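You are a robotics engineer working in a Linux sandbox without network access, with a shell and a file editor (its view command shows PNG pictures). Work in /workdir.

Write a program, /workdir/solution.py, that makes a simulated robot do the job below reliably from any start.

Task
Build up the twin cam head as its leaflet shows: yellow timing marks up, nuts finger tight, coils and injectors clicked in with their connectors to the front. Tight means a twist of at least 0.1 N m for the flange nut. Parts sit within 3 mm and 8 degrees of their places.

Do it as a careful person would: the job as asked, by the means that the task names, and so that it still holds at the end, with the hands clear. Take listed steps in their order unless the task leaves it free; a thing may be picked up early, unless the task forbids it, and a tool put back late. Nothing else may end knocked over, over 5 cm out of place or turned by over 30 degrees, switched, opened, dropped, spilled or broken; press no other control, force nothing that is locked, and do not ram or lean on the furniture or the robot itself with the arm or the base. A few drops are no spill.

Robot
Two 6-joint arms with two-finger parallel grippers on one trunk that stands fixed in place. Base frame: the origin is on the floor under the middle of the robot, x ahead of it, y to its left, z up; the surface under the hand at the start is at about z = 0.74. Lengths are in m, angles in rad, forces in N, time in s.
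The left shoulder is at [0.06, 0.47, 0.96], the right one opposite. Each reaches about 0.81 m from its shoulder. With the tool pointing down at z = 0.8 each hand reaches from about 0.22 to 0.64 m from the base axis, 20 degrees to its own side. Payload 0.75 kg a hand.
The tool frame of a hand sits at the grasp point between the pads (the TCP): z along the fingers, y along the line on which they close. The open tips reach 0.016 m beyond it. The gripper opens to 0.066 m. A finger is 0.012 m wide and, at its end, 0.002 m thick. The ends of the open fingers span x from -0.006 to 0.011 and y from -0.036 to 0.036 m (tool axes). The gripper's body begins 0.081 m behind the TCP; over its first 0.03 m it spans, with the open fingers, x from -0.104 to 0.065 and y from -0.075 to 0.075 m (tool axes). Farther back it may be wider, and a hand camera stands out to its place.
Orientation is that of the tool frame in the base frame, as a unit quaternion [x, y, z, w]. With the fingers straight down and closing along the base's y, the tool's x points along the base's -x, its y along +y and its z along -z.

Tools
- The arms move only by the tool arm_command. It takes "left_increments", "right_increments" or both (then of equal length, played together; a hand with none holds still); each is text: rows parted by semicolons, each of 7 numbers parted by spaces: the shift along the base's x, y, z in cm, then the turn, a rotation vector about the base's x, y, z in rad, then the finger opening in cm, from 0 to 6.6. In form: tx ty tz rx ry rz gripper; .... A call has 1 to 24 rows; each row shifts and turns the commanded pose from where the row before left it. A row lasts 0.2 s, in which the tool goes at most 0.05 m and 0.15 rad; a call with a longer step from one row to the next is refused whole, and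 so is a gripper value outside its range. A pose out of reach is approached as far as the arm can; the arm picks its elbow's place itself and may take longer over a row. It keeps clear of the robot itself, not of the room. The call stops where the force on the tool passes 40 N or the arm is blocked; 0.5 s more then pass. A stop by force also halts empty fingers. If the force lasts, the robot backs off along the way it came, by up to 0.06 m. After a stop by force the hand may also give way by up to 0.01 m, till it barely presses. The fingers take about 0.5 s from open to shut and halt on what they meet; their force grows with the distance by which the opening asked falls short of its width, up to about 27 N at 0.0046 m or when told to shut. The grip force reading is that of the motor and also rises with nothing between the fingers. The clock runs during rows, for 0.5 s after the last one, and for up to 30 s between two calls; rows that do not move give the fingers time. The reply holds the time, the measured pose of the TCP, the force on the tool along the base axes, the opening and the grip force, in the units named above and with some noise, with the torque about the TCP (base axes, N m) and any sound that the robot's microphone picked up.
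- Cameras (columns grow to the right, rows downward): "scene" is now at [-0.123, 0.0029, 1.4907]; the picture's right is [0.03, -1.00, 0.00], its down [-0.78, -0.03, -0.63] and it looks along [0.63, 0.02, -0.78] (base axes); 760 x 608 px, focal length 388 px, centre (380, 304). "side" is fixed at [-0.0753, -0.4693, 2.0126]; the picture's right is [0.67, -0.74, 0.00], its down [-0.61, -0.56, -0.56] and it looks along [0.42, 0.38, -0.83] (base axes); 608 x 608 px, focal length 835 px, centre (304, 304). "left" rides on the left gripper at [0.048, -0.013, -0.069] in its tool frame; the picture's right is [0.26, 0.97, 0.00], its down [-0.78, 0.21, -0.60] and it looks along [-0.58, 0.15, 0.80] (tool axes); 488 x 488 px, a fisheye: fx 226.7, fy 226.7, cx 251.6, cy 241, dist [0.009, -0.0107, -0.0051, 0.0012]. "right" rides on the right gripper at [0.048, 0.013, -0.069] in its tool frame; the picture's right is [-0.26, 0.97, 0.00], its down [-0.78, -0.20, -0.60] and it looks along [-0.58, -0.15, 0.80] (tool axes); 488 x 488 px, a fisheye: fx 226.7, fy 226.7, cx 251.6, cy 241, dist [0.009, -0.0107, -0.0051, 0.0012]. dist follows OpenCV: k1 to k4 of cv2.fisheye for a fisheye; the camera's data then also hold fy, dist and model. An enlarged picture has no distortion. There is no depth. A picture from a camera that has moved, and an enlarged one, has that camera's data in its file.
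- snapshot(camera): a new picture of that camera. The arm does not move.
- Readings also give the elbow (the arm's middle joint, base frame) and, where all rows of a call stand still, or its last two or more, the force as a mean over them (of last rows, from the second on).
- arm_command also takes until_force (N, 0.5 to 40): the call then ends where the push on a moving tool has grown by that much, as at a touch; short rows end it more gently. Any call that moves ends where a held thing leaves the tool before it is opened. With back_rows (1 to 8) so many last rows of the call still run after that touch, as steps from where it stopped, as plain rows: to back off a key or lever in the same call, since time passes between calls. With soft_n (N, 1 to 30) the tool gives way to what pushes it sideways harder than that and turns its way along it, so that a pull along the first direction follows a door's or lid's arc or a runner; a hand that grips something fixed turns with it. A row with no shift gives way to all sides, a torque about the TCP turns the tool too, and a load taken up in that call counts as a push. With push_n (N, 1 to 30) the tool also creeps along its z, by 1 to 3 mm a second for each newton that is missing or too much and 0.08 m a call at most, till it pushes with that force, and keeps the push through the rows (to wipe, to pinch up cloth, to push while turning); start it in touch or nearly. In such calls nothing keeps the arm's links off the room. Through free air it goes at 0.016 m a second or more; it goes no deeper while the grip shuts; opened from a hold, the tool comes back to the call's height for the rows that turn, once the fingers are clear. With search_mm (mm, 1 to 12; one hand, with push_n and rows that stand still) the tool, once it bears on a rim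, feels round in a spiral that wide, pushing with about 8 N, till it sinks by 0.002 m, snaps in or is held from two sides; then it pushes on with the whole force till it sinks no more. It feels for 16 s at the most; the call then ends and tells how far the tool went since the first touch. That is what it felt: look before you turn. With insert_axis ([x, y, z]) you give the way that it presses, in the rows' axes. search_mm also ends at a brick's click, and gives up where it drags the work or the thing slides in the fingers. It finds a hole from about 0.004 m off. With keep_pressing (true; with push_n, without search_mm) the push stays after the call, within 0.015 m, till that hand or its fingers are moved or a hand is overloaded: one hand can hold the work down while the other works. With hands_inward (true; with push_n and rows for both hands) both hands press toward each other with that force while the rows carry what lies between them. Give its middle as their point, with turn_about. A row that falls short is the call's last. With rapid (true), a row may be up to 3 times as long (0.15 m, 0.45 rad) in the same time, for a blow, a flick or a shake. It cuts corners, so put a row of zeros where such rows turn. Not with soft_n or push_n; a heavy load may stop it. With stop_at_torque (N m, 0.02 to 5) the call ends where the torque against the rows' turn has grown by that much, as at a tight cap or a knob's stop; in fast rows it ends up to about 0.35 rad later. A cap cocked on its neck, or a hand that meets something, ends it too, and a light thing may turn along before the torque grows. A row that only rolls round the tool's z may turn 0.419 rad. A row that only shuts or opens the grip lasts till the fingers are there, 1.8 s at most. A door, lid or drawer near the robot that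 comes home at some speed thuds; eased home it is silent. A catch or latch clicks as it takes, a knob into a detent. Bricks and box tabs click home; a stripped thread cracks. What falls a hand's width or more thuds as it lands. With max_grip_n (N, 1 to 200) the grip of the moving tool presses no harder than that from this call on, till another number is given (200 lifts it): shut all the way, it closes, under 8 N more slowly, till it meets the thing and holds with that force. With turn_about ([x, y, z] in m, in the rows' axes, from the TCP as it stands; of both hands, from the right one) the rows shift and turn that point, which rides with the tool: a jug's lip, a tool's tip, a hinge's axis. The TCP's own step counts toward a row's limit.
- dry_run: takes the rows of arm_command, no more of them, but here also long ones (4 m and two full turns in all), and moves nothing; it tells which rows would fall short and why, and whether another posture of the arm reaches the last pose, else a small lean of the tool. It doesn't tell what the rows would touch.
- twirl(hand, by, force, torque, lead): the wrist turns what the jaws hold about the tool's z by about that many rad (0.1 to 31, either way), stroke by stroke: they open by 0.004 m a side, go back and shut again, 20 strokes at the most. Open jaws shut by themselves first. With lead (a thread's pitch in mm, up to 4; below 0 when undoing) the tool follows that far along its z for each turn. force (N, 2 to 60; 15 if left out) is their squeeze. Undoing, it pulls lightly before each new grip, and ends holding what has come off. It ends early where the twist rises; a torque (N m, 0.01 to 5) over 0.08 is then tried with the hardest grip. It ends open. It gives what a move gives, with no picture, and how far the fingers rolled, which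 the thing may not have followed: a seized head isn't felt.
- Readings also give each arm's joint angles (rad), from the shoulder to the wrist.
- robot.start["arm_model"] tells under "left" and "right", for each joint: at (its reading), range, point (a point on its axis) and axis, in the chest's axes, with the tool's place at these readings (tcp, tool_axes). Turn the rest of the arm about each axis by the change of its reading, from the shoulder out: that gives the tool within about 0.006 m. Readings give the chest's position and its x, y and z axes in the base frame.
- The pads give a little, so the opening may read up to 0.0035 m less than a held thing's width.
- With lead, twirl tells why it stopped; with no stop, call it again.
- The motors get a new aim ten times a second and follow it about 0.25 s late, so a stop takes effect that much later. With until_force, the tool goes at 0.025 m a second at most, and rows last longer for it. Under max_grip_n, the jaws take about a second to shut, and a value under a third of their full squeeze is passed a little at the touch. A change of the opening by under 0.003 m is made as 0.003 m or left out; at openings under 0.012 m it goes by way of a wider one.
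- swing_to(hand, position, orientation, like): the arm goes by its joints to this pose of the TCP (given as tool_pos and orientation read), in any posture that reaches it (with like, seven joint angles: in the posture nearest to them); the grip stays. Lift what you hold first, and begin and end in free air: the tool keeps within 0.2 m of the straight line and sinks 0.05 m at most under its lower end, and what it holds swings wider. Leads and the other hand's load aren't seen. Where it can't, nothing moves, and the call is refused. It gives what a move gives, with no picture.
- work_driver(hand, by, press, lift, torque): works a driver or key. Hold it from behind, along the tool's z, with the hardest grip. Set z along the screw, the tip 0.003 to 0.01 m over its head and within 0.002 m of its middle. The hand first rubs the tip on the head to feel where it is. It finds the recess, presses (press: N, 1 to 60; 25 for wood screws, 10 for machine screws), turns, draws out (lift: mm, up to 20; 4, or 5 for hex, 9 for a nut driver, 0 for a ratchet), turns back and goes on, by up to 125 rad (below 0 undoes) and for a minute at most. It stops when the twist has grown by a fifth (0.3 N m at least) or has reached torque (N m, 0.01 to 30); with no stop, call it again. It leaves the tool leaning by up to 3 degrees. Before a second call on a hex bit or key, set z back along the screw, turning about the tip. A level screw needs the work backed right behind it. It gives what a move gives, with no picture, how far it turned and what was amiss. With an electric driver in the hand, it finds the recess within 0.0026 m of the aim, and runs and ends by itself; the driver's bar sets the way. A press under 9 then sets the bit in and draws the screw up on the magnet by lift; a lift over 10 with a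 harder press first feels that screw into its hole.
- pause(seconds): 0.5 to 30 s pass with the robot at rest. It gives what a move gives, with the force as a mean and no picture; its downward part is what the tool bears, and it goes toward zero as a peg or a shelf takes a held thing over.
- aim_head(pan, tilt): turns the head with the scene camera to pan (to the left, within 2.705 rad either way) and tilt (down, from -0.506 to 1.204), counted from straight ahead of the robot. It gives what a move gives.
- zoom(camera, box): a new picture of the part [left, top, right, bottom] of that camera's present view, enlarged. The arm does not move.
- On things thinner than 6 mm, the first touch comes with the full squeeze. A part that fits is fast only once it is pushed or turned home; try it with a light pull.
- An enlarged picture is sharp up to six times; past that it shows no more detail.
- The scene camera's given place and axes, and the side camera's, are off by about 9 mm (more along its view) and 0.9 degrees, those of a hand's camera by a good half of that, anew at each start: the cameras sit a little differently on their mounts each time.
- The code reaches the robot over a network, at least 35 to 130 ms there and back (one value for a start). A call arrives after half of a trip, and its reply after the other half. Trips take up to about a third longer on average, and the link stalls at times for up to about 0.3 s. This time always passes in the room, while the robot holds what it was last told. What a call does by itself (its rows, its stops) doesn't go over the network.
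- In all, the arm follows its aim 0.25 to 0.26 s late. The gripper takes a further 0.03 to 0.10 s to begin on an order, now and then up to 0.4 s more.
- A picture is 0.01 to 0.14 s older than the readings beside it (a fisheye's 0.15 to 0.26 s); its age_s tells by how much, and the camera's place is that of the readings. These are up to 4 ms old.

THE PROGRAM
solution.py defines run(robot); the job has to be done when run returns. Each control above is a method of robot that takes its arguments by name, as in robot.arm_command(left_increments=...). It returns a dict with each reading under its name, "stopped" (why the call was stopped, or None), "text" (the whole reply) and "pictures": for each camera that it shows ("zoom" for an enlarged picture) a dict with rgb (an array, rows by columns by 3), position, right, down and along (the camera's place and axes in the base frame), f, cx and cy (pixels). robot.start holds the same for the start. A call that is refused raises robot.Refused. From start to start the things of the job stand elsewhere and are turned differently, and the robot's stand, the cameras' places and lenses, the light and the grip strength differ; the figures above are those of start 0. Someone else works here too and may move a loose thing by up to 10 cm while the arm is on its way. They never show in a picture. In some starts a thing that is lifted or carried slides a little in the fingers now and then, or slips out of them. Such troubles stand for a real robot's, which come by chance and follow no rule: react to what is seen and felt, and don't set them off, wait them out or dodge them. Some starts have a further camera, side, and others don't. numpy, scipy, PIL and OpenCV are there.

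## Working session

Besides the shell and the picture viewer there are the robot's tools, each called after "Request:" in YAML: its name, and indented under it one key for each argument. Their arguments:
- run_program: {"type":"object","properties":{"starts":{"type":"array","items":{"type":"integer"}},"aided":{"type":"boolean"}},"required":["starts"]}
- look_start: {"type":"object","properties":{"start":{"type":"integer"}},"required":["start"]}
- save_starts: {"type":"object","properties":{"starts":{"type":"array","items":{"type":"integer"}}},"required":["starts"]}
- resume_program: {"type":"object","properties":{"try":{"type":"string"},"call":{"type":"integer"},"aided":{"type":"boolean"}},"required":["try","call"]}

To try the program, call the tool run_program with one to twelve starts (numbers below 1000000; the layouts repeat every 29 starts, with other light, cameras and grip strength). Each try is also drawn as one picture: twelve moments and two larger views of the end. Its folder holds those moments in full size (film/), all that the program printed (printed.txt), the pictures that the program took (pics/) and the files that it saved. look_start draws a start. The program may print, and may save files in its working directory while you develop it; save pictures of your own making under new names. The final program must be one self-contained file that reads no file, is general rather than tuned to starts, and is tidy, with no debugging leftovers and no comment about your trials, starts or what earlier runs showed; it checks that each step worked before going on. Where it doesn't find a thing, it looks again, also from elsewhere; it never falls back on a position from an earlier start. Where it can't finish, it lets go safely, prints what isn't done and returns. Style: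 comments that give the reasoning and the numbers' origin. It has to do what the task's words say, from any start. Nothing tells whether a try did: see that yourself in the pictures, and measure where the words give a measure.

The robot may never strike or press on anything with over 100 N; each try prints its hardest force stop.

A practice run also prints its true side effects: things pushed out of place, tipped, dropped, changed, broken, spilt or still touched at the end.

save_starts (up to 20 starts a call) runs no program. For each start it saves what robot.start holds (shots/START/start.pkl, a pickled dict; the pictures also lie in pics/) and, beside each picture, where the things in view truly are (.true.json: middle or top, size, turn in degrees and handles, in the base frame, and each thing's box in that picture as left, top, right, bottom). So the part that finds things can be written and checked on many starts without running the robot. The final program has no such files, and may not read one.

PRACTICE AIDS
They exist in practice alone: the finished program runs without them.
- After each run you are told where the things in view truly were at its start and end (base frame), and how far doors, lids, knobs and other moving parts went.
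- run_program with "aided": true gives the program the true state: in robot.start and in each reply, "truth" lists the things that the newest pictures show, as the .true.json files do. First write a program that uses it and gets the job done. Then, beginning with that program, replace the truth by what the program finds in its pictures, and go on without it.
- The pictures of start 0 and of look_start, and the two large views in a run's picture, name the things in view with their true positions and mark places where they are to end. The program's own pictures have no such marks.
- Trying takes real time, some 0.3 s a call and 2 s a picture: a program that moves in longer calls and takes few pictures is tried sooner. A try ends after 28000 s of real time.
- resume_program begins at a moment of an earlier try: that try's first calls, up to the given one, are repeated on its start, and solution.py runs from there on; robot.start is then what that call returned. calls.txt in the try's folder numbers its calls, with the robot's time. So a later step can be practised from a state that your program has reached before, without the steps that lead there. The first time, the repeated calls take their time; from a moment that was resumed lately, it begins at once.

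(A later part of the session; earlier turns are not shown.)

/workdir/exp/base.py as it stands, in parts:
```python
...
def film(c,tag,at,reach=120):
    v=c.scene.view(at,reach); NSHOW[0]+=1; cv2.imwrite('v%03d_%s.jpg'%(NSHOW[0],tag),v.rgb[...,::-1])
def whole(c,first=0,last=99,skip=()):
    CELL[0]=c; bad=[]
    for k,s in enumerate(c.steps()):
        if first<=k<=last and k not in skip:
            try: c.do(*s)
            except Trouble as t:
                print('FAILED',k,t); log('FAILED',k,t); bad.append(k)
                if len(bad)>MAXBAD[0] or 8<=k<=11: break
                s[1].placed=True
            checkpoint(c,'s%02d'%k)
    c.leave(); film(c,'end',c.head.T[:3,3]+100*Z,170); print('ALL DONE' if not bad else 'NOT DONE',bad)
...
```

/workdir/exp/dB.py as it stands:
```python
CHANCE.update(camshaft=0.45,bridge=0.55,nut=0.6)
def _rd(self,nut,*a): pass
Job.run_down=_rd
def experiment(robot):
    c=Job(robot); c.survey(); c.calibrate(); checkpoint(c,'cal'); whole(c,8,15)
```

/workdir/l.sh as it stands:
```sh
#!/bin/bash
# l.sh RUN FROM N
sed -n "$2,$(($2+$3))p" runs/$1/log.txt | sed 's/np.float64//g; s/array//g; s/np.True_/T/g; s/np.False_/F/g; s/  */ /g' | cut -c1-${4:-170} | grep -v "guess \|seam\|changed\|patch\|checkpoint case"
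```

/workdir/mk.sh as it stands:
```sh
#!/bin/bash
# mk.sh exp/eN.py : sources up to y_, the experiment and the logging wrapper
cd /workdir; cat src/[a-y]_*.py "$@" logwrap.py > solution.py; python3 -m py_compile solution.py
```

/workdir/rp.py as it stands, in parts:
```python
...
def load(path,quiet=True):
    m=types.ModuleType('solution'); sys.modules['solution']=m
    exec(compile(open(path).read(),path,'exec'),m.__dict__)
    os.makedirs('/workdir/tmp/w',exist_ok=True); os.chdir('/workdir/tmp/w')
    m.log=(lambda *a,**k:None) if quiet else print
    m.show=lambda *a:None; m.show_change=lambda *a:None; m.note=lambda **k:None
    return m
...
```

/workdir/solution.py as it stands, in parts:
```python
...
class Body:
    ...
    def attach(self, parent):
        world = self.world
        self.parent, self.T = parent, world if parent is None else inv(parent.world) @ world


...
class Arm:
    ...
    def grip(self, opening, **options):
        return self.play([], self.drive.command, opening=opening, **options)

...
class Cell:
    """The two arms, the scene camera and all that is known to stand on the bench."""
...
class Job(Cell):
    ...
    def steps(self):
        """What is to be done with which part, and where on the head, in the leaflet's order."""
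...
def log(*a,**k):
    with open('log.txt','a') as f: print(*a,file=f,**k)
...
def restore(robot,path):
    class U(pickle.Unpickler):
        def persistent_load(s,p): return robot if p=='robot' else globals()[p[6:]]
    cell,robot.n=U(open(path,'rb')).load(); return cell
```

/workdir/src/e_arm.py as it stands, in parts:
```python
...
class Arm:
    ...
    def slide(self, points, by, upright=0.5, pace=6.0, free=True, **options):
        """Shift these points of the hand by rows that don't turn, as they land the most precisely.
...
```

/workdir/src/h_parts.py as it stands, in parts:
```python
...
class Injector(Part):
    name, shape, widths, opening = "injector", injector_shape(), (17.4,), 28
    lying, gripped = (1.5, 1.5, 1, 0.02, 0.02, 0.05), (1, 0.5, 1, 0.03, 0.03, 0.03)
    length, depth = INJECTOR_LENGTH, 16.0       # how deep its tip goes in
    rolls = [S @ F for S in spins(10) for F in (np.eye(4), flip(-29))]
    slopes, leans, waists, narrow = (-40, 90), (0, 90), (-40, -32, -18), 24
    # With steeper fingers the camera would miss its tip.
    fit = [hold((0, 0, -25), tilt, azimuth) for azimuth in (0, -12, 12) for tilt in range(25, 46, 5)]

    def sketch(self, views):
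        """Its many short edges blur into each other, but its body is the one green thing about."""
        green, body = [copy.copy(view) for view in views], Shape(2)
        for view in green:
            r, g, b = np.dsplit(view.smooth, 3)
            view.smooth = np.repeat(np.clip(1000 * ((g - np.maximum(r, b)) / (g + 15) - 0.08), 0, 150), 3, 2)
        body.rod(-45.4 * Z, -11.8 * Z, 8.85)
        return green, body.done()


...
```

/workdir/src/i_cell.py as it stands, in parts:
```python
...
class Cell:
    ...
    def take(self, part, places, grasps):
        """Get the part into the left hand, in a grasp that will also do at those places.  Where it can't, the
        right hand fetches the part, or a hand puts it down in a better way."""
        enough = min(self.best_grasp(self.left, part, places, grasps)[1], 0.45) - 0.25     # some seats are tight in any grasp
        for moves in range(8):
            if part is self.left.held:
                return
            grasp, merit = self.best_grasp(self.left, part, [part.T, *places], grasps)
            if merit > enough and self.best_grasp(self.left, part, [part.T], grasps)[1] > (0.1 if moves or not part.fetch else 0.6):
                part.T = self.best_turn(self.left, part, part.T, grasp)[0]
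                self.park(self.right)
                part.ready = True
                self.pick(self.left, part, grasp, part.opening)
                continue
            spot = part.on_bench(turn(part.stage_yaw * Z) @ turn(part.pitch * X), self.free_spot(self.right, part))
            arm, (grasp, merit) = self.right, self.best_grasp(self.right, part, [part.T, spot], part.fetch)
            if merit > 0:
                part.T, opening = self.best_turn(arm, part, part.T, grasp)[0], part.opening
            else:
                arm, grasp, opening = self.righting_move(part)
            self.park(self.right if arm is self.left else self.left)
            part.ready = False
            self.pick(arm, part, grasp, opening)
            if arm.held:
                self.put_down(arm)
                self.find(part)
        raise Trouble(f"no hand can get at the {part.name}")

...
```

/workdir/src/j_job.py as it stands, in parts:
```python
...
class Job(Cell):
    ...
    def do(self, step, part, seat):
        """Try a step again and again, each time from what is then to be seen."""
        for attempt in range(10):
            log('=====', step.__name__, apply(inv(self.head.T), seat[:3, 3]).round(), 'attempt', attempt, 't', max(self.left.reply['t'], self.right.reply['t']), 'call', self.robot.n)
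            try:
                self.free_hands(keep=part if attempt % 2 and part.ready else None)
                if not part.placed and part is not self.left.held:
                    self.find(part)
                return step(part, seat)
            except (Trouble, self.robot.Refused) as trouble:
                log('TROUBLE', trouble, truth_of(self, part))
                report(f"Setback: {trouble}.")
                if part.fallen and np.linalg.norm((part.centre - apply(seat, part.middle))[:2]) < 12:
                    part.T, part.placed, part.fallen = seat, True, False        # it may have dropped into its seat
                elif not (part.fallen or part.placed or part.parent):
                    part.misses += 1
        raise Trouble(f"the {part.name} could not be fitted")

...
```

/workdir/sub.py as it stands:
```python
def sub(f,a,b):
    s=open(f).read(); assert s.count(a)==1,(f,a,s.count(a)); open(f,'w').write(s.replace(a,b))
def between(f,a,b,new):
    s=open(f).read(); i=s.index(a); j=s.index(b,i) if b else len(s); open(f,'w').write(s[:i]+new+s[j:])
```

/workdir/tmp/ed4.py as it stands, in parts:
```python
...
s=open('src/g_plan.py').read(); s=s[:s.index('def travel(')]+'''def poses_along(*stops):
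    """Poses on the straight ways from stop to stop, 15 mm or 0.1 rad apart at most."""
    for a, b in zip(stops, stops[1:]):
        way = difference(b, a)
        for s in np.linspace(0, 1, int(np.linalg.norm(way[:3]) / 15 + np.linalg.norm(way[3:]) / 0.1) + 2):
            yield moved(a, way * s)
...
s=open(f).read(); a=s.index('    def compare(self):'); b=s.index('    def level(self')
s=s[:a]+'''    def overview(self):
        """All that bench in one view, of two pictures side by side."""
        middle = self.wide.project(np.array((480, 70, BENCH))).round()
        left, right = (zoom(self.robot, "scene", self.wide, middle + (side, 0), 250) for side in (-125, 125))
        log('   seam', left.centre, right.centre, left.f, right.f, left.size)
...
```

```bash
cd /workdir && sed -i 's/(0, 90), (-40, -32, -18), 24/(0, 90), (-44, -34, -18), 24/' src/h_parts.py && cat > exp/r1.py <<'E'
def experiment(robot):
    c=restore(robot,'/workdir/runs/061_start64/ck_case234.pkl'); k=[s[1] for s in c.steps()].index(c.case['wanted'])
    _lg=Cell.let_go
    def lg(self,arm,opening,lengthwise=False):
        if not lengthwise: return _lg(self,arm,opening)
        p=arm.held.centre; film(self,'a',p,70); arm.held.attach(None); arm.held=None; arm.grip(opening); film(self,'b',p,70); log('opened',arm.hand.T[:3,3])
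        _lg(self,arm,opening,True); film(self,'c',p,70)
    Cell.let_go=lg
    whole(c,k,k)
E
./mk.sh exp/base.py exp/r1.py; sed -i 's/for attempt in range(10):/for attempt in range(2):/; s/for moves in range(8):/for moves in range(5):/' solution.py
```

```text
(no output)
```

Request:
resume_program:
  try: "061_start64"
  call: 234
  aided: true

```text
start 64: the program ran to its end; ended at 622 s after 120 calls; force stops 0; side effects: none; picture: runs/062_start64/film.png
truly, at the start (base frame, m): bucket tappet middle [0.525, 0.325, 0.755], turned -90.0 degrees; bucket tappet middle [0.525, 0.377, 0.755], turned -90.0 degrees; bucket tappet middle [0.525, 0.429, 0.755], turned -90.0 degrees; bucket tappet middle [0.525, 0.481, 0.755], turned -90.0 degrees; bucket tappet middle [0.581, 0.325, 0.755], turned -90.0 degrees; bucket tappet middle [0.581, 0.377, 0.755], turned -90.0 degrees; bucket tappet middle [0.581, 0.429, 0.755], turned -90.0 degrees; bucket tappet middle [0.581, 0.481, 0.755], turned -90.0 degrees; blue banded camshaft middle [0.619, -0.18, 0.773], turned -90.0 degrees; red banded camshaft middle [0.683, -0.18, 0.773], turned -90.0 degrees; bearing bridge middle [0.452, -0.143, 0.749], turned -11.0 degrees; bearing bridge middle [0.552, -0.128, 0.749], turned -3.0 degrees; flange nut middle [0.552, -0.242, 0.746], turned -109.0 degrees; flange nut middle [0.508, -0.203, 0.746], turned -100.0 degrees; flange nut middle [0.41, -0.251, 0.746], turned -121.0 degrees; flange nut middle [0.559, -0.326, 0.746], turned -81.0 degrees
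truly, at the end (base frame, m): bucket tappet middle [0.525, 0.325, 0.755], turned -90.0 degrees; bucket tappet middle [0.525, 0.377, 0.755], turned -90.0 degrees; bucket tappet middle [0.525, 0.429, 0.755], turned -90.0 degrees; bucket tappet middle [0.525, 0.481, 0.755], turned -90.0 degrees; bucket tappet middle [0.581, 0.325, 0.755], turned -90.0 degrees; bucket tappet middle [0.581, 0.377, 0.755], turned -90.0 degrees; bucket tappet middle [0.581, 0.429, 0.755], turned -90.0 degrees; bucket tappet middle [0.581, 0.481, 0.755], turned -90.0 degrees; blue banded camshaft middle [0.619, -0.18, 0.773], turned -90.0 degrees; red banded camshaft middle [0.683, -0.18, 0.773], turned -90.0 degrees; bearing bridge middle [0.452, -0.143, 0.749], turned -11.0 degrees; bearing bridge middle [0.552, -0.128, 0.749], turned -3.0 degrees; flange nut middle [0.552, -0.242, 0.746], turned -109.0 degrees; flange nut middle [0.508, -0.203, 0.746], turned -100.0 degrees; flange nut middle [0.41, -0.251, 0.746], turned -121.0 degrees; flange nut middle [0.559, -0.326, 0.746], turned -81.0 degrees
ALL DONE []
```

```bash
cd /workdir && ./l.sh 062_start64 1 60 | grep -v "lower\|go miss\|down \[" ; ls runs/062_start64/*.jpg | xargs -n1 basename | tr '\n' ' '
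```

```text
===== click_in [-100. -44. 110.] attempt 0 t 437.8 call 234
 [site245] trials 0.69 0.39 0.35 0.47 0.32 0.65 0.24 0.39
 [v001] site [388.15 339.33 754. ] 28 -> 0.70 [388.38 338. 748.3 ] lean 90
 FOUND injector 0.70 True [388.38 338. 748.3 ] z [ 0.92 -0.4 -0. ] ('v002', ([389., 340., 748.]), [])
 grasp injector left merit 0.93 tool [ 0.42 0. -0.91] [ 3.63 0. -23.31]
 grasp injector left merit -1.06 tool [ 0.41 -0.09 -0.91] [ 3.55 -0.75 -23.31]
 righting injector left 21 936 97 merit 0.52 tool [-0.49 0.28 -0.82] closing [0.4 0.91 0.08] at [ -0. -0.83 -44.56] lean 90
 [v003] look injector marks None part 0.60 0.62 [ 0.78 -1.11 0.35 -0.96 0.23 0.25] hand [0. 0. 0. 0. 0. 0.]
 at [-0.64 -0.79 2.97 0.26 -0.04 0.35]
 grip 16.7 [-0.9 -0.25 1.82 0.32 0.05 0.29] 28.7
 lifted [-1.8 -0.01 23.95 0.08 0.18 0.21] [ 6.6 -3.1 -5.7] t 486.2 call 258
 put down injector 19 [396.58 340. 803.5 ] lean 0 tool [ 0. -0.83 -0.56]
 [v004] look injector marks 0.69 part 0.74 0.74 [ 1.97 -1.43 0.32 3.75 2.67 2.3 ] hand [ 0.1 -0.14 -0.08 0.07 -0. 0.03]
opened [392.93 338.12 753.43]
 [site284] trials 0.57 0.53 0.56 0.55 0.14 0.18 0.21 0.12
 [v008] site [408.23 348.23 754. ] 22 -> 0.74 [386.35 338.46 772.82] lean 0
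 FOUND injector 0.74 False [386.35 338.46 771.75] z [0. 0. 1.] ('v009', ([387., 341., 772.]), [])
 grasp injector left merit 0.59 tool [ 0.56 0.12 -0.82] [ 3.21 0.68 -22.71]
 grasp injector left merit 0.59 tool [ 0.56 0.12 -0.82] [ 3.21 0.68 -22.71]
 [v010] look injector marks 0.73 part 0.80 0.82 [-0.53 -0.38 0.99 0.07 0.26 0.93] hand [ 0.16 -0.19 -0.37 -0.05 -0.03 -0.01]
 at [-0.31 -0.04 -0.12 0.04 -0.15 0.44]
 grip 16.7 [-0.31 -0.04 -0.12 0.04 -0.15 0.44] 29.4
 lifted [-0.15 0.15 26.15 0.05 -0.15 0.53] [-0.4 0. -5.7] t 546.3 call 297
 [v011] look injector marks 0.83 part 0.65 0.67 [ 0.1 -0.39 -0.26 0.32 -0.59 -0.1 ] hand [ 0.12 -0.03 -0.05 -0.02 0.06 -0.03]
 [v012] look injector marks 0.74 part 0.68 0.67 [-0.01 0.06 -0.01 0.08 0.03 0.14] hand [ 0.19 -0.1 -0.25 0.04 -0.02 0.06]
 poised [ 1.03 -1.39 4.47]
 ENTER False [ 1.06 -1.02 -0.22 -0.49 -1.27 1.14] call 312
 [v013] look injector marks 0.75 part 0.65 0.65 [0.01 0.04 0.01 0.13 0.61 1.05] hand [ 0.13 -0.08 -0.23 0.06 -0.03 0.05]
 poised [-0.01 0.21 4.1 ]
 ENTER False [ 0.46 -0.4 0.68 -1.03 -1.68 0.83] call 329
v001_find_injector.jpg v002_trouble.jpg v003_injector.jpg v004_injector.jpg v005_a.jpg v006_b.jpg v007_c.jpg v008_find_injector.jpg v009_trouble.jpg v010_injector.jpg v011_injector.jpg v012_injector.jpg v013_injector.jpg v014_injector.jpg v015_injector.jpg v016_end.jpg 
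```

```bash
cd /workdir && cat src/e_arm.py; grep -h "poised" runs/061_start6*/log.txt runs/062*/log.txt | tr -s ' ' | tr '\n' ' '
```

```text
class Calibration:
    """Where the hand truly is at given joint readings.  Nearly all of the error lies in the six
    joints' zeros, the arm's foot and the gripper's seat; these are learnt from the hand's pictures.

    The hand's frame lies midway between the middles of the fingertips, with the tool's axes."""

    DOUBTS = np.r_[np.array([2, 1.5, 2, 4, 3, 3]) * DEG, 13, 13, 5, np.array([0.4, 0.4, 1.2]) * DEG,
                   5, 5, 5, np.full(3, 1.2 * DEG)]
    REST = as_covariance([0.4] * 3 + [0.2 * DEG] * 3)      # what these 18 numbers leave unexplained
    TIPS = shift(5.5, 0, 15.5)

    def __init__(self, kinematics):
        self.kinematics = kinematics
        self.errors, self.covariance = np.zeros(18), np.diag(self.DOUBTS ** 2)
        self.sightings = []

    def parts(self):
        middle = pose((550, 0, 850))        # turning the foot about the work keeps its errors apart
        return middle @ from_six(self.errors[6:12]) @ inv(middle), self.TIPS @ from_six(self.errors[12:])

    def predict(self, q):
        """The hand's pose, and how it changes (in its own axes) with each of the errors."""
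        foot, seat = self.parts()
        tool, points, axes = self.kinematics.chain(q + self.errors[:6])
        T = foot @ tool @ seat
        points = apply(foot, np.vstack([points, [(550, 0, 850)] * 3]))
        axes = np.vstack([axes @ foot[:3, :3].T, np.eye(3)])
        R = T[:3, :3]
        turns = np.hstack([np.cross(axes, T[:3, 3] - points) @ R, axes @ R])
        return T, np.vstack([turns[:6], np.hstack([R, np.zeros((3, 3))]), turns[6:], np.eye(6)]).T

    def joints_for(self, hand, near):
        foot, seat = self.parts()
        q = self.kinematics.inverse(inv(foot) @ hand @ inv(seat), near + self.errors[:6])
        return None if q is None else q - self.errors[:6]

    def doubt(self, q):
        slopes = self.predict(q)[1]
        return slopes @ self.covariance @ slopes.T + self.REST

    def learn(self, q, hand, covariance):
        if len(self.sightings) >= 60:       # the most alike one goes, so that many postures keep their say
            del self.sightings[np.argmin([np.linalg.norm(s[0] - q) for s in self.sightings])]
        self.sightings.append((q, hand, np.linalg.inv(covariance + self.REST)))
        for k in range(4 if len(self.sightings) < 8 else 1):
            normal, pull = np.diag(self.DOUBTS ** -2.0), -self.errors / self.DOUBTS ** 2
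            for q, hand, weight in self.sightings:
                T, slopes = self.predict(q)
                miss = to_six(inv(T) @ hand)
                if k or len(self.sightings) >= 8:       # a picture that was misread loses its say
                    weight = weight / (1 + miss @ weight @ miss / 20)
                normal += slopes.T @ weight @ slopes
                pull += slopes.T @ weight @ miss
            self.covariance = np.linalg.inv(normal)
            self.errors = self.errors + self.covariance @ pull


class Trouble(Exception):
    """A step did not work out."""


class Drive:
    """The command of an arm's joints, and where it leaves them.

    Each joint is a spring with dry friction: it rests until its command has crossed a band whose
    middle is offset by the arm's weight.  The numbers come from a few hundred small test moves."""

    STIFFNESS = np.array([43, 265, 227, 37, 37, 10.4]) * 1000.0     # N mm per rad
    # The sag per mm of lever of the elbow, the wrist and the tool; the friction grows with it.
    SAG = np.array([[0, 13.7, 0, 0, 0, 0], [0, 24, 24.7, 0, 0, 0], [0, 12.3, 12.7, 0, 17, 0]]) * 1e-6
    BAND, GROWTH = np.array([4.6, 1.4, 4.7, 1.7, 1.4, 5]) / 1000, np.array([0, 0.565, 0.33, 0, 0.4, 0])
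    # Every shift lands a little off.  So does every turn, and that error stays till the next turn.
    SHIFT_SCATTER, TURN_SCATTER = 0.35, 0.003

    def __init__(self, kinematics, q):
        self.kinematics, self.load = kinematics, 0.0
        self.stray, self.scale = np.zeros(3), np.ones(6)
        self.covariance = np.diag(np.r_[np.zeros(9), 0.2, 0.05, 0.1, 0.2, 0.2, 0.1] ** 2)      # command, stray, scale
        self.lose(q)

    def slack(self, q):
        """The middle and the half width of each joint's band."""
        T, points, axes = self.kinematics.chain(q)
        levers = [np.sum(axes * np.cross(p - points, -Z), 1) for p in (points[2], points[4], T[:3, 3])]
        sag = -np.sum(self.SAG * levers, 0) - self.load * levers[2] / self.STIFFNESS
        return sag, (self.BAND + self.GROWTH * np.abs(sag)) * self.scale

    def strain(self, q):
        """The torque of the arm's weight and its load on the shoulder, in N m."""
        return -self.slack(q)[0][1] * self.STIFFNESS[1] / 1000

    def to_joints(self, q):
        return np.linalg.inv(self.kinematics.jacobian(q)[1])

    def lead(self, q):
        """How far each joint's command lies from the middle of its band."""
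        return self.command + self.to_joints(q)[:, 3:] @ self.stray - q - self.slack(q)[0]

    def forget(self, part, covariance):
        self.covariance[part], self.covariance[:, part] = 0, 0
        self.covariance[part, part] = covariance

    def lose(self, q):
        """The robot has changed the command by itself."""
        sag, band = self.slack(q)
        self.command = q + sag
        self.forget(slice(6), np.diag((2 * band + 0.005) ** 2))

    def carry(self, load, q):
        before = self.slack(q)[0]
        self.load = load
        self.covariance[:6, :6] += np.diag((0.3 * (self.slack(q)[0] - before)) ** 2)

    def sent(self, command, turned):
        self.covariance += np.diag(np.r_[0.0002 ** 2 + (0.003 * (command - self.command)) ** 2, np.zeros(3), np.full(6, 0.004 ** 2)])
        self.command = command
        if turned:
            self.stray = np.zeros(3)
            self.forget(slice(6, 9), np.eye(3) * self.TURN_SCATTER ** 2)

    def learn(self, q, ways):
        """In free air every joint rests within its band, and one that has just crept along a known
        way (1 or -1) rests at its edge."""
        band, to_joints, lead = self.slack(q)[1], self.to_joints(q), self.lead(q)
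        ways = np.where((ways == 0) & (np.abs(lead) > band), np.sign(lead), ways)
        used = np.flatnonzero(ways)
        slopes = np.c_[np.eye(6), to_joints[:, 3:], -np.diag(ways * band / self.scale)][used]
        noise = self.SHIFT_SCATTER ** 2 * to_joints[used, :3] @ to_joints[used, :3].T + 0.001 ** 2 * np.eye(len(used))
        miss, weight = (ways * band - lead)[used], np.linalg.inv(slopes @ self.covariance @ slopes.T + noise)
        note(surprise=(miss @ weight @ miss, len(used)))
        if miss @ weight @ miss > 40:       # either something bears on the arm or the command is off; the next move will tell
            self.covariance[used, used] += miss ** 2
            return
        gain = self.covariance @ slopes.T @ weight
        change = gain @ miss
        self.covariance -= gain @ slopes @ self.covariance
        self.command, self.stray = self.command + change[:6], self.stray + change[6:9]
        self.scale = np.clip(self.scale + change[9:], 0.6, 1.5)


class Arm:
    """One arm with its gripper and camera."""

    def __init__(self, robot, side):
        self.robot, self.side, start = robot, side, robot.start
        chest = pose(np.array(start["chest position"]) * 1000, squared(np.array(start["chest axes"]).T))
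        self.kinematics = Kinematics(start["arm_model"][side], chest)
        self.calibration = Calibration(self.kinematics)
        self.hand = Body("hand", np.eye(4))
        self.fingers = [Body("finger", np.eye(4), finger_shape(s), self.hand) for s in (-1, 1)]
        self.rest, self.rest_at = np.zeros(6), np.zeros(3)
        self.heard = ""         # the sounds since this was last cleared
        self.read(start)
        self.drive = Drive(self.kinematics, self.q)
        seen = start["pictures"][side]
        self.camera = Body("camera", inv(self.hand.T) @ camera_pose(seen), parent=self.hand)
        self.opening = min(self.width, 66.0)
        self.held = None
        self.random = np.random.default_rng(0)

    # -- where it is

    def read(self, reply):
        side = self.side
        self.reply = reply
        self.heard += str(reply.get("heard") or "")
        self.width = reply[side + "_gripper_width"] * 1000
        self.force = np.array(reply[side + "_force"], float)
        for s, finger in zip((-1, 1), self.fingers):
            finger.T = shift(0, s * self.width / 2, 0)
        # The joint readings come in steps of 0.1 degree; the tool's position is ten times finer.
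        q = np.array(reply[side + "_joint angles"])[JOINTS]
        tool = pose(np.array(reply[side + "_tool_pos"]) * 1000, Rotation.from_quat(reply[side + "_orientation"]).as_matrix())
        T, J = self.kinematics.jacobian(q)
        weighted = J.T * np.repeat([(0.0006 / 0.08) ** 2, 1], 3)
        self.q = q + np.linalg.solve(weighted @ J + np.eye(6), weighted @ difference(tool, T))
        T = self.calibration.predict(self.q)[0]
        self.hand.T = T @ from_six(self.rest_near(T))

    def rest_near(self, T):
        """What the last picture showed beyond the calibration holds only near where it was taken."""
        return self.rest * np.exp(-(np.linalg.norm(T[:3, 3] - self.rest_at) / 120) ** 2)

    def seen(self, covariance):
        """A picture has just put the hand where it truly is."""
        if covariance is not None:
            self.calibration.learn(self.q, self.hand.T.copy(), covariance)
        self.rest = to_six(inv(self.calibration.predict(self.q)[0]) @ self.hand.T)
        self.rest_at = self.hand.T[:3, 3].copy()

    def joints_for(self, hand, near=None):
        return self.calibration.joints_for(hand @ inv(from_six(self.rest_near(hand))), self.q if near is None else near)

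    # -- moving

    def play(self, steps, command, hold=2, opening=None, **options):
        """Send these steps of the commanded pose, which end at that command of the joints.  Given
        an opening, the fingers go there first."""
        rows = [np.r_[s[:3] / 10, s[3:]] for s in steps] + [np.zeros(6)] * hold
        if opening is not None:
            self.opening, rows = opening, [np.zeros(6)] + rows
        short = False
        for first in range(0, len(rows), 24):
            text = ";".join(" ".join(f"{v:.5f}" for v in (*row, self.opening / 10)) for row in rows[first:first + 24])
            self.read(self.robot.arm_command(**{self.side + "_increments": text}, **options))
            if self.held and self.width < min(self.held.widths) - 4.5:
                self.lost()
            if self.reply["stopped"]:
                log('   STOPPED', self.reply["stopped"], self.force)
                self.drive.lose(self.q)
                return False
            short |= "out of reach" in self.reply["text"]
        self.drive.sent(command, np.abs(rows)[:, 3:].sum() > 0.01)
        if short:
            log('   SHORT')
            self.drive.lose(self.q)
        return True

    def lost(self):
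        part, self.held = self.held, None
        part.attach(None)
        log('   LOST', part.name, six(to_six(part.T)), self.reply["stopped"], self.reply.get("heard"), 't', self.reply['t'])
        if not part.placed:         # it lies about where it came from, or else below
            near = np.linalg.norm((part.T - part.home)[:2, 3]) < 60
            part.T, part.fallen = part.home if near else part.on_bench(part.T, part.centre[:2]), True
        self.drive.carry(0.0, self.q)
        self.drive.lose(self.q)
        raise Trouble(f"the {part.name} slipped out of the fingers")

    def steps_through(self, commands, longest=49):
        poses = [self.kinematics.forward(c) for c in commands]
        steps = []
        for before, after in zip(poses, poses[1:]):
            step = difference(after, before)
            n = int(max(np.linalg.norm(step[:3]) / longest, np.linalg.norm(step[3:]) / 0.148)) + 1
            steps += [step / n] * n
        return steps

    def spared(self, poses):
        """Under a camshaft the shoulder stalls when it has to rise against more than 10.4 N m.  Beyond
        9.8 N m it is kept from rising, and the elbow and wrist do the lifting by rolling the shaft."""
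        def rolled(angle):
            return T @ self.held.T @ turn(angle * Y) @ inv(self.held.T)

        def shoulder(angle):
            found = self.joints_for(rolled(angle), q)
            return np.inf if found is None else found[1]

        q, roll, result = self.q, 0.0, []
        for k, T in enumerate(poses + poses[-1:] * 30):
            spare = 9.8 - self.drive.strain(q)
            if k >= len(poses) and (roll == 0 or spare < 0):
                break
            highest = q[1] - (0.008 + 0.016 * spare) * (spare > 0)
            low, roll = max(0.0, roll - 0.06), roll + 0.3
            if shoulder(low) >= highest:
                roll = low
            while roll - low > 1e-5:
                middle = (low + roll) / 2
                low, roll = (low, middle) if shoulder(middle) >= highest else (middle, roll)
            result.append(rolled(roll))
            q = self.joints_for(result[-1], q)
            if q is None:
                break
        return result

    def follow(self, poses, free=True, push=np.zeros(6), longest=49, **options):
        """Take the hand through these poses, one a row, with a steady push (N and N mm) if asked.
        Each joint's slack is taken up as it sets off or turns back."""
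        drive, path = self.drive, [self.q]
        commands, lead = [drive.command], drive.lead(self.q)
        poses = self.spared(poses) if drive.load > 3 else poses
        for T in poses:
            q = self.joints_for(T, path[-1])
            if q is None and T is not poses[-1]:        # as when it sets off from the very end of its reach
                continue
            if q is None or np.abs(q - path[-1]).max() > 0.9 or q[4] < min(0, self.q[4] - 0.1):     # the wrist must not fold over
                raise Trouble(f"the {self.side} arm does not reach {T[:3, 3].round()}")
            sag, band = drive.slack(q)
            lead = np.clip(np.clip(lead, -band, band) + band * (q - path[-1]) / 0.001, -band, band)
            commands.append(q + sag + lead + self.kinematics.jacobian(q)[1].T @ push / drive.STIFFNESS)
            path.append(q)
        done = self.play(self.steps_through(commands, longest), commands[-1], **options)
        if free and not done:
            raise Trouble(f"the {self.side} arm was stopped on its way")
        if free:                # a fast joint overshoots its edge
            gentle = np.abs(np.diff(path, axis=0)).max() < 0.03
            drive.learn(self.q, np.sign(lead) * (gentle & (np.sign(lead) * (self.q - path[0]) > 0.003) & (np.abs(lead) >= band)))
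        return done

    def go(self, *goals, pace=30.0, **options):
        """Straight from goal to goal at so many mm a row, easing in and out.  Under a load a jerk
        shows as a force, and the stop that follows would let the arm sag, so it goes slower then."""
        poses, before, pace = [], self.hand.T, min(pace, 13 if self.drive.load else pace)
        for goal in goals:
            way = difference(goal, before)
            rows = max(np.linalg.norm(way[:3]) / pace, np.linalg.norm(way[3:]) / min(0.11, pace / 150))
            n = int(np.ceil(rows + 1.5)) if rows > 0.3 else 1
            pacing = np.minimum(np.minimum(np.arange(n, 0, -1) / 3, np.arange(1, n + 1) / 2), 1)
            poses += [moved(before, way * s) for s in np.cumsum(pacing) / pacing.sum()]
            before = goal
        return self.follow(poses, longest=49 if self.drive.load > 3 else min(49, 1.6 * pace), **options)

    def orbit(self, start, point, angle, drop=0.0, **options):
        """Swing the hand from that pose round the vertical through a point."""
        n = int(abs(angle) / 0.125) + 2
        pacing = np.minimum(np.minimum(np.arange(n, 0, -1), np.arange(1, n + 1)) / 2, 1)
        return self.follow([shift(z=-drop * s) @ about(point, angle * s) @ start for s in np.cumsum(pacing) / pacing.sum()], **options)

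    def slide(self, points, by, upright=0.5, pace=6.0, free=True, **options):
        """Shift these points of the hand by rows that don't turn, as they land the most precisely.
        Each row is the one of many that is expected to miss least, given the scatter and the slack;
        a miss in height counts `upright` times as much as one across."""
        drive, points = self.drive, np.reshape(points, (-1, 3))
        by = np.broadcast_to(by, points.shape)
        n = max(1, int(np.ceil(np.linalg.norm(by.mean(0)) / pace)))
        q, before, command, lead, steps = self.q, self.q, drive.command, drive.lead(self.q), []
        start = apply(self.calibration.predict(q)[0], points)
        band, to_joints = drive.slack(q)[1], drive.to_joints(q)
        errors = self.random.multivariate_normal(np.zeros(9), drive.covariance[:9, :9], 24, check_valid="ignore")
        scatter = errors[:, :6] + np.c_[self.random.normal(0, drive.SHIFT_SCATTER, (24, 3)), errors[:, 6:]] @ to_joints.T
        scatter = np.vstack([scatter, -scatter])[:, None]
        weights = np.tile((1, 1, upright), len(points)) / np.sqrt(len(points))
        for k in range(1, n + 1):
            T, slopes = self.calibration.predict(q)
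            wanted = start + by * k / n - apply(T, points)
            effect = np.vstack([T[:3, :3] @ (slopes[:3, :6] + np.cross(slopes[3:, :6].T, p).T) for p in points])
            to_joints, step = drive.to_joints(command)[:, :3], wanted.mean(0)
            for spread in (8, 3, 1.2, 0.5):
                tries = np.vstack([step, step + self.random.normal(0, spread, (200, 3))])
                total = lead + scatter + tries @ to_joints.T
                misses = ((total - np.clip(total, -band, band)) @ effect.T - wanted.ravel()) * weights
                step = tries[np.argmin(np.sum(misses ** 2, 2).mean(0) + 0.001 * np.sum((tries - wanted.mean(0)) ** 2, 1))]
            total = lead + to_joints @ step
            lead = np.clip(total, -band, band)
            q = q + total - lead
            command = self.kinematics.inverse(shift(*step) @ self.kinematics.forward(command), command)
            if command is None:
                raise Trouble(f"the {self.side} arm is at the end of its reach")
            steps.append(np.r_[step, 0, 0, 0])
        done = self.play(steps, command, **options)
        note(slide=(by.mean(0), (apply(self.calibration.predict(q)[0], points) - start).mean(0), (apply(self.calibration.predict(self.q)[0], points) - start).mean(0), free))
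        if done and free:
            drive.learn(self.q, np.sign(self.q - before) * (np.abs(self.q - before) > 0.002))
        return done

    def sink(self, points, goals, within, above=0.0, back=Z, tries=10):
        """Bring these points of the hand down to a little above their goals and that near across.
        The way is corrected while going down, since joints that keep their way are the most exact."""
        blocked, expected = 0, np.inf
        for _ in range(tries):
            misses = np.reshape(goals - apply(self.hand.T, points), (-1, 3))
            across = misses - np.outer(misses @ back, back)
            height, off = -np.max(misses @ back) - above, np.linalg.norm(across.mean(0))
            if off < within and -1.0 < height < 1.3:
                return True
            rise = -max(height * 0.6, min(height, 2.5)) if height > 0.5 else 0.5 - height + 2.5 * (off > within)
            blocked, expected = (blocked + 1) * (height > expected), height + rise / 5 if rise < -2 else np.inf
            if blocked > 1 or not self.slide(points, across + rise * back):
                break
        return False

    def press(self, point, down, round=0.0, over=None):
        """Push down at a point of the hand with so many N, and sideways in a circle with so many.  Given
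        a pose, the hand is drawn back over it.  A plain shift would skid outwards, as the wrist gives way
        more than the shoulder; and of what the shoulder and elbow are asked, four fifths arrive."""
        q = self.q if over is None else self.joints_for(shift(z=self.hand.T[2, 3] - over[2, 3]) @ over)
        q = self.q if q is None else q
        drive, (T, J) = self.drive, self.kinematics.jacobian(q)
        (sag, band), lever = drive.slack(q), apply(self.hand.T, point) - self.hand.T[:3, 3] + T[:3, :3] @ Calibration.TIPS[:3, 3]
        angles = np.arange(9) * np.pi / 4 if round else []
        commands = [drive.command]
        for force in [(0, 0, -down / 2), *[(round * np.cos(a), round * np.sin(a), -down) for a in angles], (0, 0, -down)]:
            spring = J.T @ np.r_[force, np.cross(lever, force)] / drive.STIFFNESS / (1, 0.8, 0.8, 1, 1, 1)
            commands.append(q + sag + spring + np.clip(5 * spring, -band, band))
        return self.play(self.steps_through(commands), commands[-1])

    def snap_in(self, point, forces):
        """Push down harder and harder till a snap is heard, then ease off."""
        start = self.hand.T
        for force in forces:
            if "snap" not in self.heard:
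                self.press(point, force, over=start)
                log('   press', force, six(difference(self.hand.T, start)), self.force, self.heard)
        self.press(point, 1, over=start)

    def bear(self, load):
        """Stand still with the joints' springs carrying so many N at the fingers, and no more."""
        self.drive.carry(load, self.q)
        commands = [self.drive.command, self.q + self.drive.slack(self.q)[0]]
        return self.play(self.steps_through(commands), commands[-1])

    def grip(self, opening, **options):
        return self.play([], self.drive.command, opening=opening, **options)

    # -- looking

    def snapshot(self):
        """The picture is a quarter of a second old, so the arm must have come to rest first."""
        self.read(self.robot.pause(seconds=0.5))
        return View(self.robot.snapshot(camera=self.side)["pictures"][self.side], self.camera)

    def zoom(self, view, middle, span):
        return zoom(self.robot, self.side, view, middle, span)


def camera_pose(picture):
    axes = np.array([picture["right"], picture["down"], picture["along"]]).T
    return pose(np.array(picture["position"]) * 1000, squared(axes))


def zoom(robot, name, view, middle, span):
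    """An enlarged picture, so many pixels of the view wide, round that pixel."""
    half = np.array([1, view.size[1] / view.size[0]]) * span / 2
    middle = np.clip(middle, half, view.size - half)
    box = [float(v) for v in np.r_[middle - half, middle + half]]
    return View(robot.zoom(camera=name, box=box)["pictures"]["zoom"], view.camera)
 poised [-0.34 0.04 2.73]  poised [0.08 0.23 5.98]  poised [ 0.05 -0.24 2.41]  poised [ 0.15 -0.2 2.88]  poised [-0.25 0.05 1.76]  poised [-0.8 -0.42 2.09]  poised [-0.16 -0.37 2.37]  poised [-0.3 0.2 1.75]  poised [ 0.82 -0.99 6.33]  poised [ 0.51 -0.55 2.61]  poised [-0.1 0.24 2.63]  poised [-0.42 0.1 1.24]  poised [ 0.54 -0.1 3.34]  poised [ 0.13 -0.35 1.6 ]  poised [ 1.03 -1.39 4.47]  poised [-0.01 0.21 4.1 ]  poised [-0.31 -1.22 4.32] 
```

```bash
cd /workdir && cat logwrap.py | head -50; grep -h "poised" runs/055_start*/log.txt | tr -d '[]' | awk '{print $4}' | sort -n | awk '{a[NR]=$1} END{print NR,a[1],a[int(NR*.1)],a[int(NR*.5)],a[int(NR*.9)],a[int(NR*.98)],a[NR]}'; grep -h "ENTER" runs/055_start*/log.txt | awk '{print $2}' | sort | uniq -c;  grep -h "ENTER" runs/06[012]_start*/log.txt | awk '{print $2}' | sort | uniq -c
```

```text
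# ---- development only
import pickle, time, traceback
np.set_printoptions(precision=2, suppress=True, linewidth=200)
LOG=[]
class Logged:
    def __init__(s,robot): s._r=robot; s.start=robot.start; s.Refused=robot.Refused; s.n=0; s.add('start',{},robot.start)
    def add(s,name,kw,r):
        d={k:v for k,v in r.items() if k not in('pictures',)}; d['call']=name; d['kw']=kw; d['n']=s.n
        d['pictures']={k:{a:b for a,b in p.items() if a!='rgb'} for k,p in r.get('pictures',{}).items()}
        LOG.append(d)
    def __getattr__(s,name):
        f=getattr(s._r,name)
        def call(**kw):
            r=f(**kw); s.n+=1; s.add(name,kw,r); return r
        return call
def log(*a,**k):
    with open('log.txt','a') as f: print(*a,file=f,**k)
def note(**kw): LOG[-1].setdefault('notes',{}).update(kw)
def run(robot):
    try: experiment(Logged(robot))
    except Exception: print(traceback.format_exc())
    finally: pickle.dump(LOG,open('log.pkl','wb'))
class _P(pickle.Pickler):
    def persistent_id(s,o):
        if isinstance(o,Logged): return 'robot'
        if isinstance(o,type) and globals().get(o.__name__) is o and o.__module__==__name__: return 'class '+o.__name__
    def reducer_override(s,o):
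        if type(o).__module__==__name__ and not isinstance(o,(type,Logged)) and hasattr(o,'__dict__') and not callable(o): return (object.__new__,(type(o),),_gs(o) if isinstance(o,View) else o.__dict__)
        return NotImplemented
def checkpoint(cell,name):
    with open('ck_%s.pkl'%name,'wb') as f: _P(f).dump((cell,cell.robot.n))
    log('== checkpoint',name,'call',cell.robot.n)

def _ss(s,d): s.__dict__.update(d); s.fields={}; s.smooth=cv2.GaussianBlur(s.rgb.astype(np.float32),(0,0),0.7)
View.__setstate__=_ss
def restore(robot,path):
    class U(pickle.Unpickler):
        def persistent_load(s,p): return robot if p=='robot' else globals()[p[6:]]
    cell,robot.n=U(open(path,'rb')).load(); return cell
223 -0.55 1.3 2.33 3.05 4.03 6.91
     23 False
    200 True
     32 False
    115 True
```

```bash
cd /workdir && cat > tmp/s3.py <<'E'
import pickle,sys,numpy as np,glob
np.set_printoptions(precision=2,suppress=True,linewidth=200)
for pat in sys.argv[1:]:
    R=[];S=[]
    for f in glob.glob('runs/%s*/log.pkl'%pat):
        for d in pickle.load(open(f,'rb')):
            s=d.get('notes',{}).get('slide')
            if s and s[3] and s[0][2]<-2 and 'left_increments' in d['kw']: R.append(np.r_[s[0],s[1],s[2]])
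            if 'surprise' in d.get('notes',{}): S.append(d['notes']['surprise'][0])
    R=np.array(R); S=np.array(S)
    print(pat,len(R),'short<1/5: %.3f'%np.mean(R[:,8]>R[:,2]/5),'pred short %.3f'%np.mean(R[:,5]>R[:,2]/5),'rms pred-act',np.sqrt(np.mean((R[:,6:]-R[:,3:6])**2,0)),'median',np.median(np.abs(R[:,6:]-R[:,3:6]),0),'mean',np.mean(R[:,6:]-R[:,3:6],0),'surprise>40', len(S) and np.mean(S>40))
E
python3 tmp/s3.py 055 060 061 062; python3 - <<'E'
import pickle,numpy as np
np.set_printoptions(precision=2,suppress=True,linewidth=200)
for d in pickle.load(open('/workdir/runs/062_start64/log.pkl','rb')):
    n=d.get('notes',{})
    if 300<d['n']<345 and n: print(d['n'],*n.get('slide',()),np.round(n.get('surprise',0),1))
E
```

```text
055 1292 short<1/5: 0.073 pred short 0.019 rms pred-act [0.83 0.63 2.13] median [0.38 0.27 0.66] mean [ 0.14 -0.08  0.4 ] surprise>40 0
060 1019 short<1/5: 0.083 pred short 0.025 rms pred-act [0.88 0.65 1.47] median [0.48 0.3  0.66] mean [ 0.17 -0.1   0.21] surprise>40 0.0172454523978266
061 181 short<1/5: 0.066 pred short 0.039 rms pred-act [0.82 0.67 1.2 ] median [0.45 0.31 0.61] mean [ 0.07 -0.06  0.15] surprise>40 0.006443298969072165
062 17 short<1/5: 0.353 pred short 0.000 rms pred-act [0.64 0.87 1.43] median [0.37 0.65 0.82] mean [-0.04 -0.59  0.89] surprise>40 0.0
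302 [2.1 2. ]
306 [7. 6.]
307 [3. 4.]
308 [-0.61 -0.84 -3.7 ] [-0.74 -0.96 -3.87] [-0.15 -1.42 -3.24] True [2.3 5. ]
309 [-0.46  0.57 -2.5 ] [-0.59  0.48 -2.58] [ 0.45 -0.85 -0.27] True [5.3 4. ]
310 [-0.91  1.41 -2.5 ] [-0.89  1.43 -2.42] [0.12 0.03 0.  ] True [12.  4.]
311 [-0.62  0.83 -7.97] [-0.65  0.77 -8.1 ] [ 1.58 -0.31 -4.69] False 0
312 [-1.56  1.02 -4.  ] [-1.92  1.23 -4.53] [ 0.05 -0.02  0.01] False 0
317 [9.4 5. ]
318 [-1.16  1.41 -5.62] [-0.87  1.81 -5.42] [-0.89  1.56 -4.6 ] True [2. 4.]
319 [-0.27 -0.15 -2.85] [ 0.09  0.25 -2.54] [ 0.11  0.56 -3.04] True [2.5 4. ]
320 [-0.38 -0.71 -1.72] [ 0.19 -0.18 -0.95] [-0.24  0.36 -1.65] True [1. 4.]
321 [-0.13 -1.08  2.93] [ 0.51 -0.56  2.99] [ 1.58 -1.66  4.86] True [5. 4.]
322 [-1.71  0.58 -2.96] [-1.58  0.53 -3.05] [-1.55  1.08 -3.02] True [5.3 5. ]
323 [-0.16 -0.5  -1.91] [-0.07 -0.34 -2.07] [ 0.3  -0.19 -0.49] True [5.1 3. ]
324 [-0.46 -0.31 -1.42] [-0.44 -0.35 -1.34] [-1.32  0.46 -2.95] True [4.1 2. ]
325 [ 0.87 -0.77  4.52] [ 0.89 -0.77  4.27] [ 1.24 -0.42  4.11] True [3. 4.]
326 [-0.37 -0.35 -2.5 ] [-0.31 -0.3  -2.55] [-0.49 -0.94 -2.26] True [2.9 4. ]
327 [0.12 0.6  2.67] [0.1  0.61 2.69] [0.11 0.81 1.97] True [3.8 4. ]
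328 [ 0.01 -0.13 -7.6 ] [-0.2  -0.07 -7.75] [ 2.37 -2.06 -3.34] False 0
329 [-1.41  1.11 -4.26] [-1.07  1.12 -4.27] [ 0.16  0.16 -0.05] False 0
334 [10.  6.]
335 [-0.17 -1.49 -3.88] [-0.15 -1.39 -3.95] [-0.08 -2.28 -3.16] True [3.2 5. ]
336 [-0.09  0.79 -2.5 ] [-0.58  0.34 -1.29] [-0.21  0.13 -0.7 ] True [10.3  3. ]
337 [ 0.12  0.66 -2.5 ] [ 0.02  0.6  -2.59] [ 0.5  -1.36 -0.17] True [12.3  5. ]
338 [-0.39  2.02 -2.43] [-0.7   2.05 -1.38] [-0.7   0.8   0.09] True [10.8  4. ]
339 [ 0.19  0.73 -7.82] [-0.    0.75 -8.16] [ 1.38  0.57 -5.03] False 0
340 [-0.64  0.39 -4.  ] [-1.02  0.17 -4.31] [ 0.18  0.16 -0.1 ] False 0
342 [ 0.47 -0.57 -4.  ] [ 0.27 -0.61 -4.09] [-0.15 -0.74 -4.6 ] False 0
```

```bash
cd /workdir && python3 - <<'E'
from sub import *
sub('src/e_arm.py','''        blocked, expected = 0, np.inf
''','''        owed, before, rise = 0.0, np.inf, 0.0
''')
sub('src/e_arm.py','''            rise = -max(height * 0.6, min(height, 2.5)) if height > 0.5 else 0.5 - height + 2.5 * (off > within)
            blocked, expected = (blocked + 1) * (height > expected), height + rise / 5 if rise < -2 else np.inf
            if blocked > 1 or not self.slide(points, across + rise * back):
''','''            owed, before = (owed - rise) * (height > before + rise / 5 and rise < 0), height
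            rise = -max(height * 0.6, min(height, 2.5)) if height > 0.5 else 0.5 - height + 2.5 * (off > within)
            if owed > 9 or not self.slide(points, across + rise * back):      # more than friction can swallow: it is blocked
''')
E
rm -rf runs/06[12]_*/pics; ./mk.sh exp/base.py exp/slip.py exp/dB.py; sed -i 's/for attempt in range(10):/for attempt in range(4):/; s/for moves in range(8):/for moves in range(5):/; s/if len(bad)>MAXBAD\[0\] or 8<=k<=11: break/if len(bad)>MAXBAD[0] or 10<=k<=11: break/' solution.py
```

```text
(no output)
```

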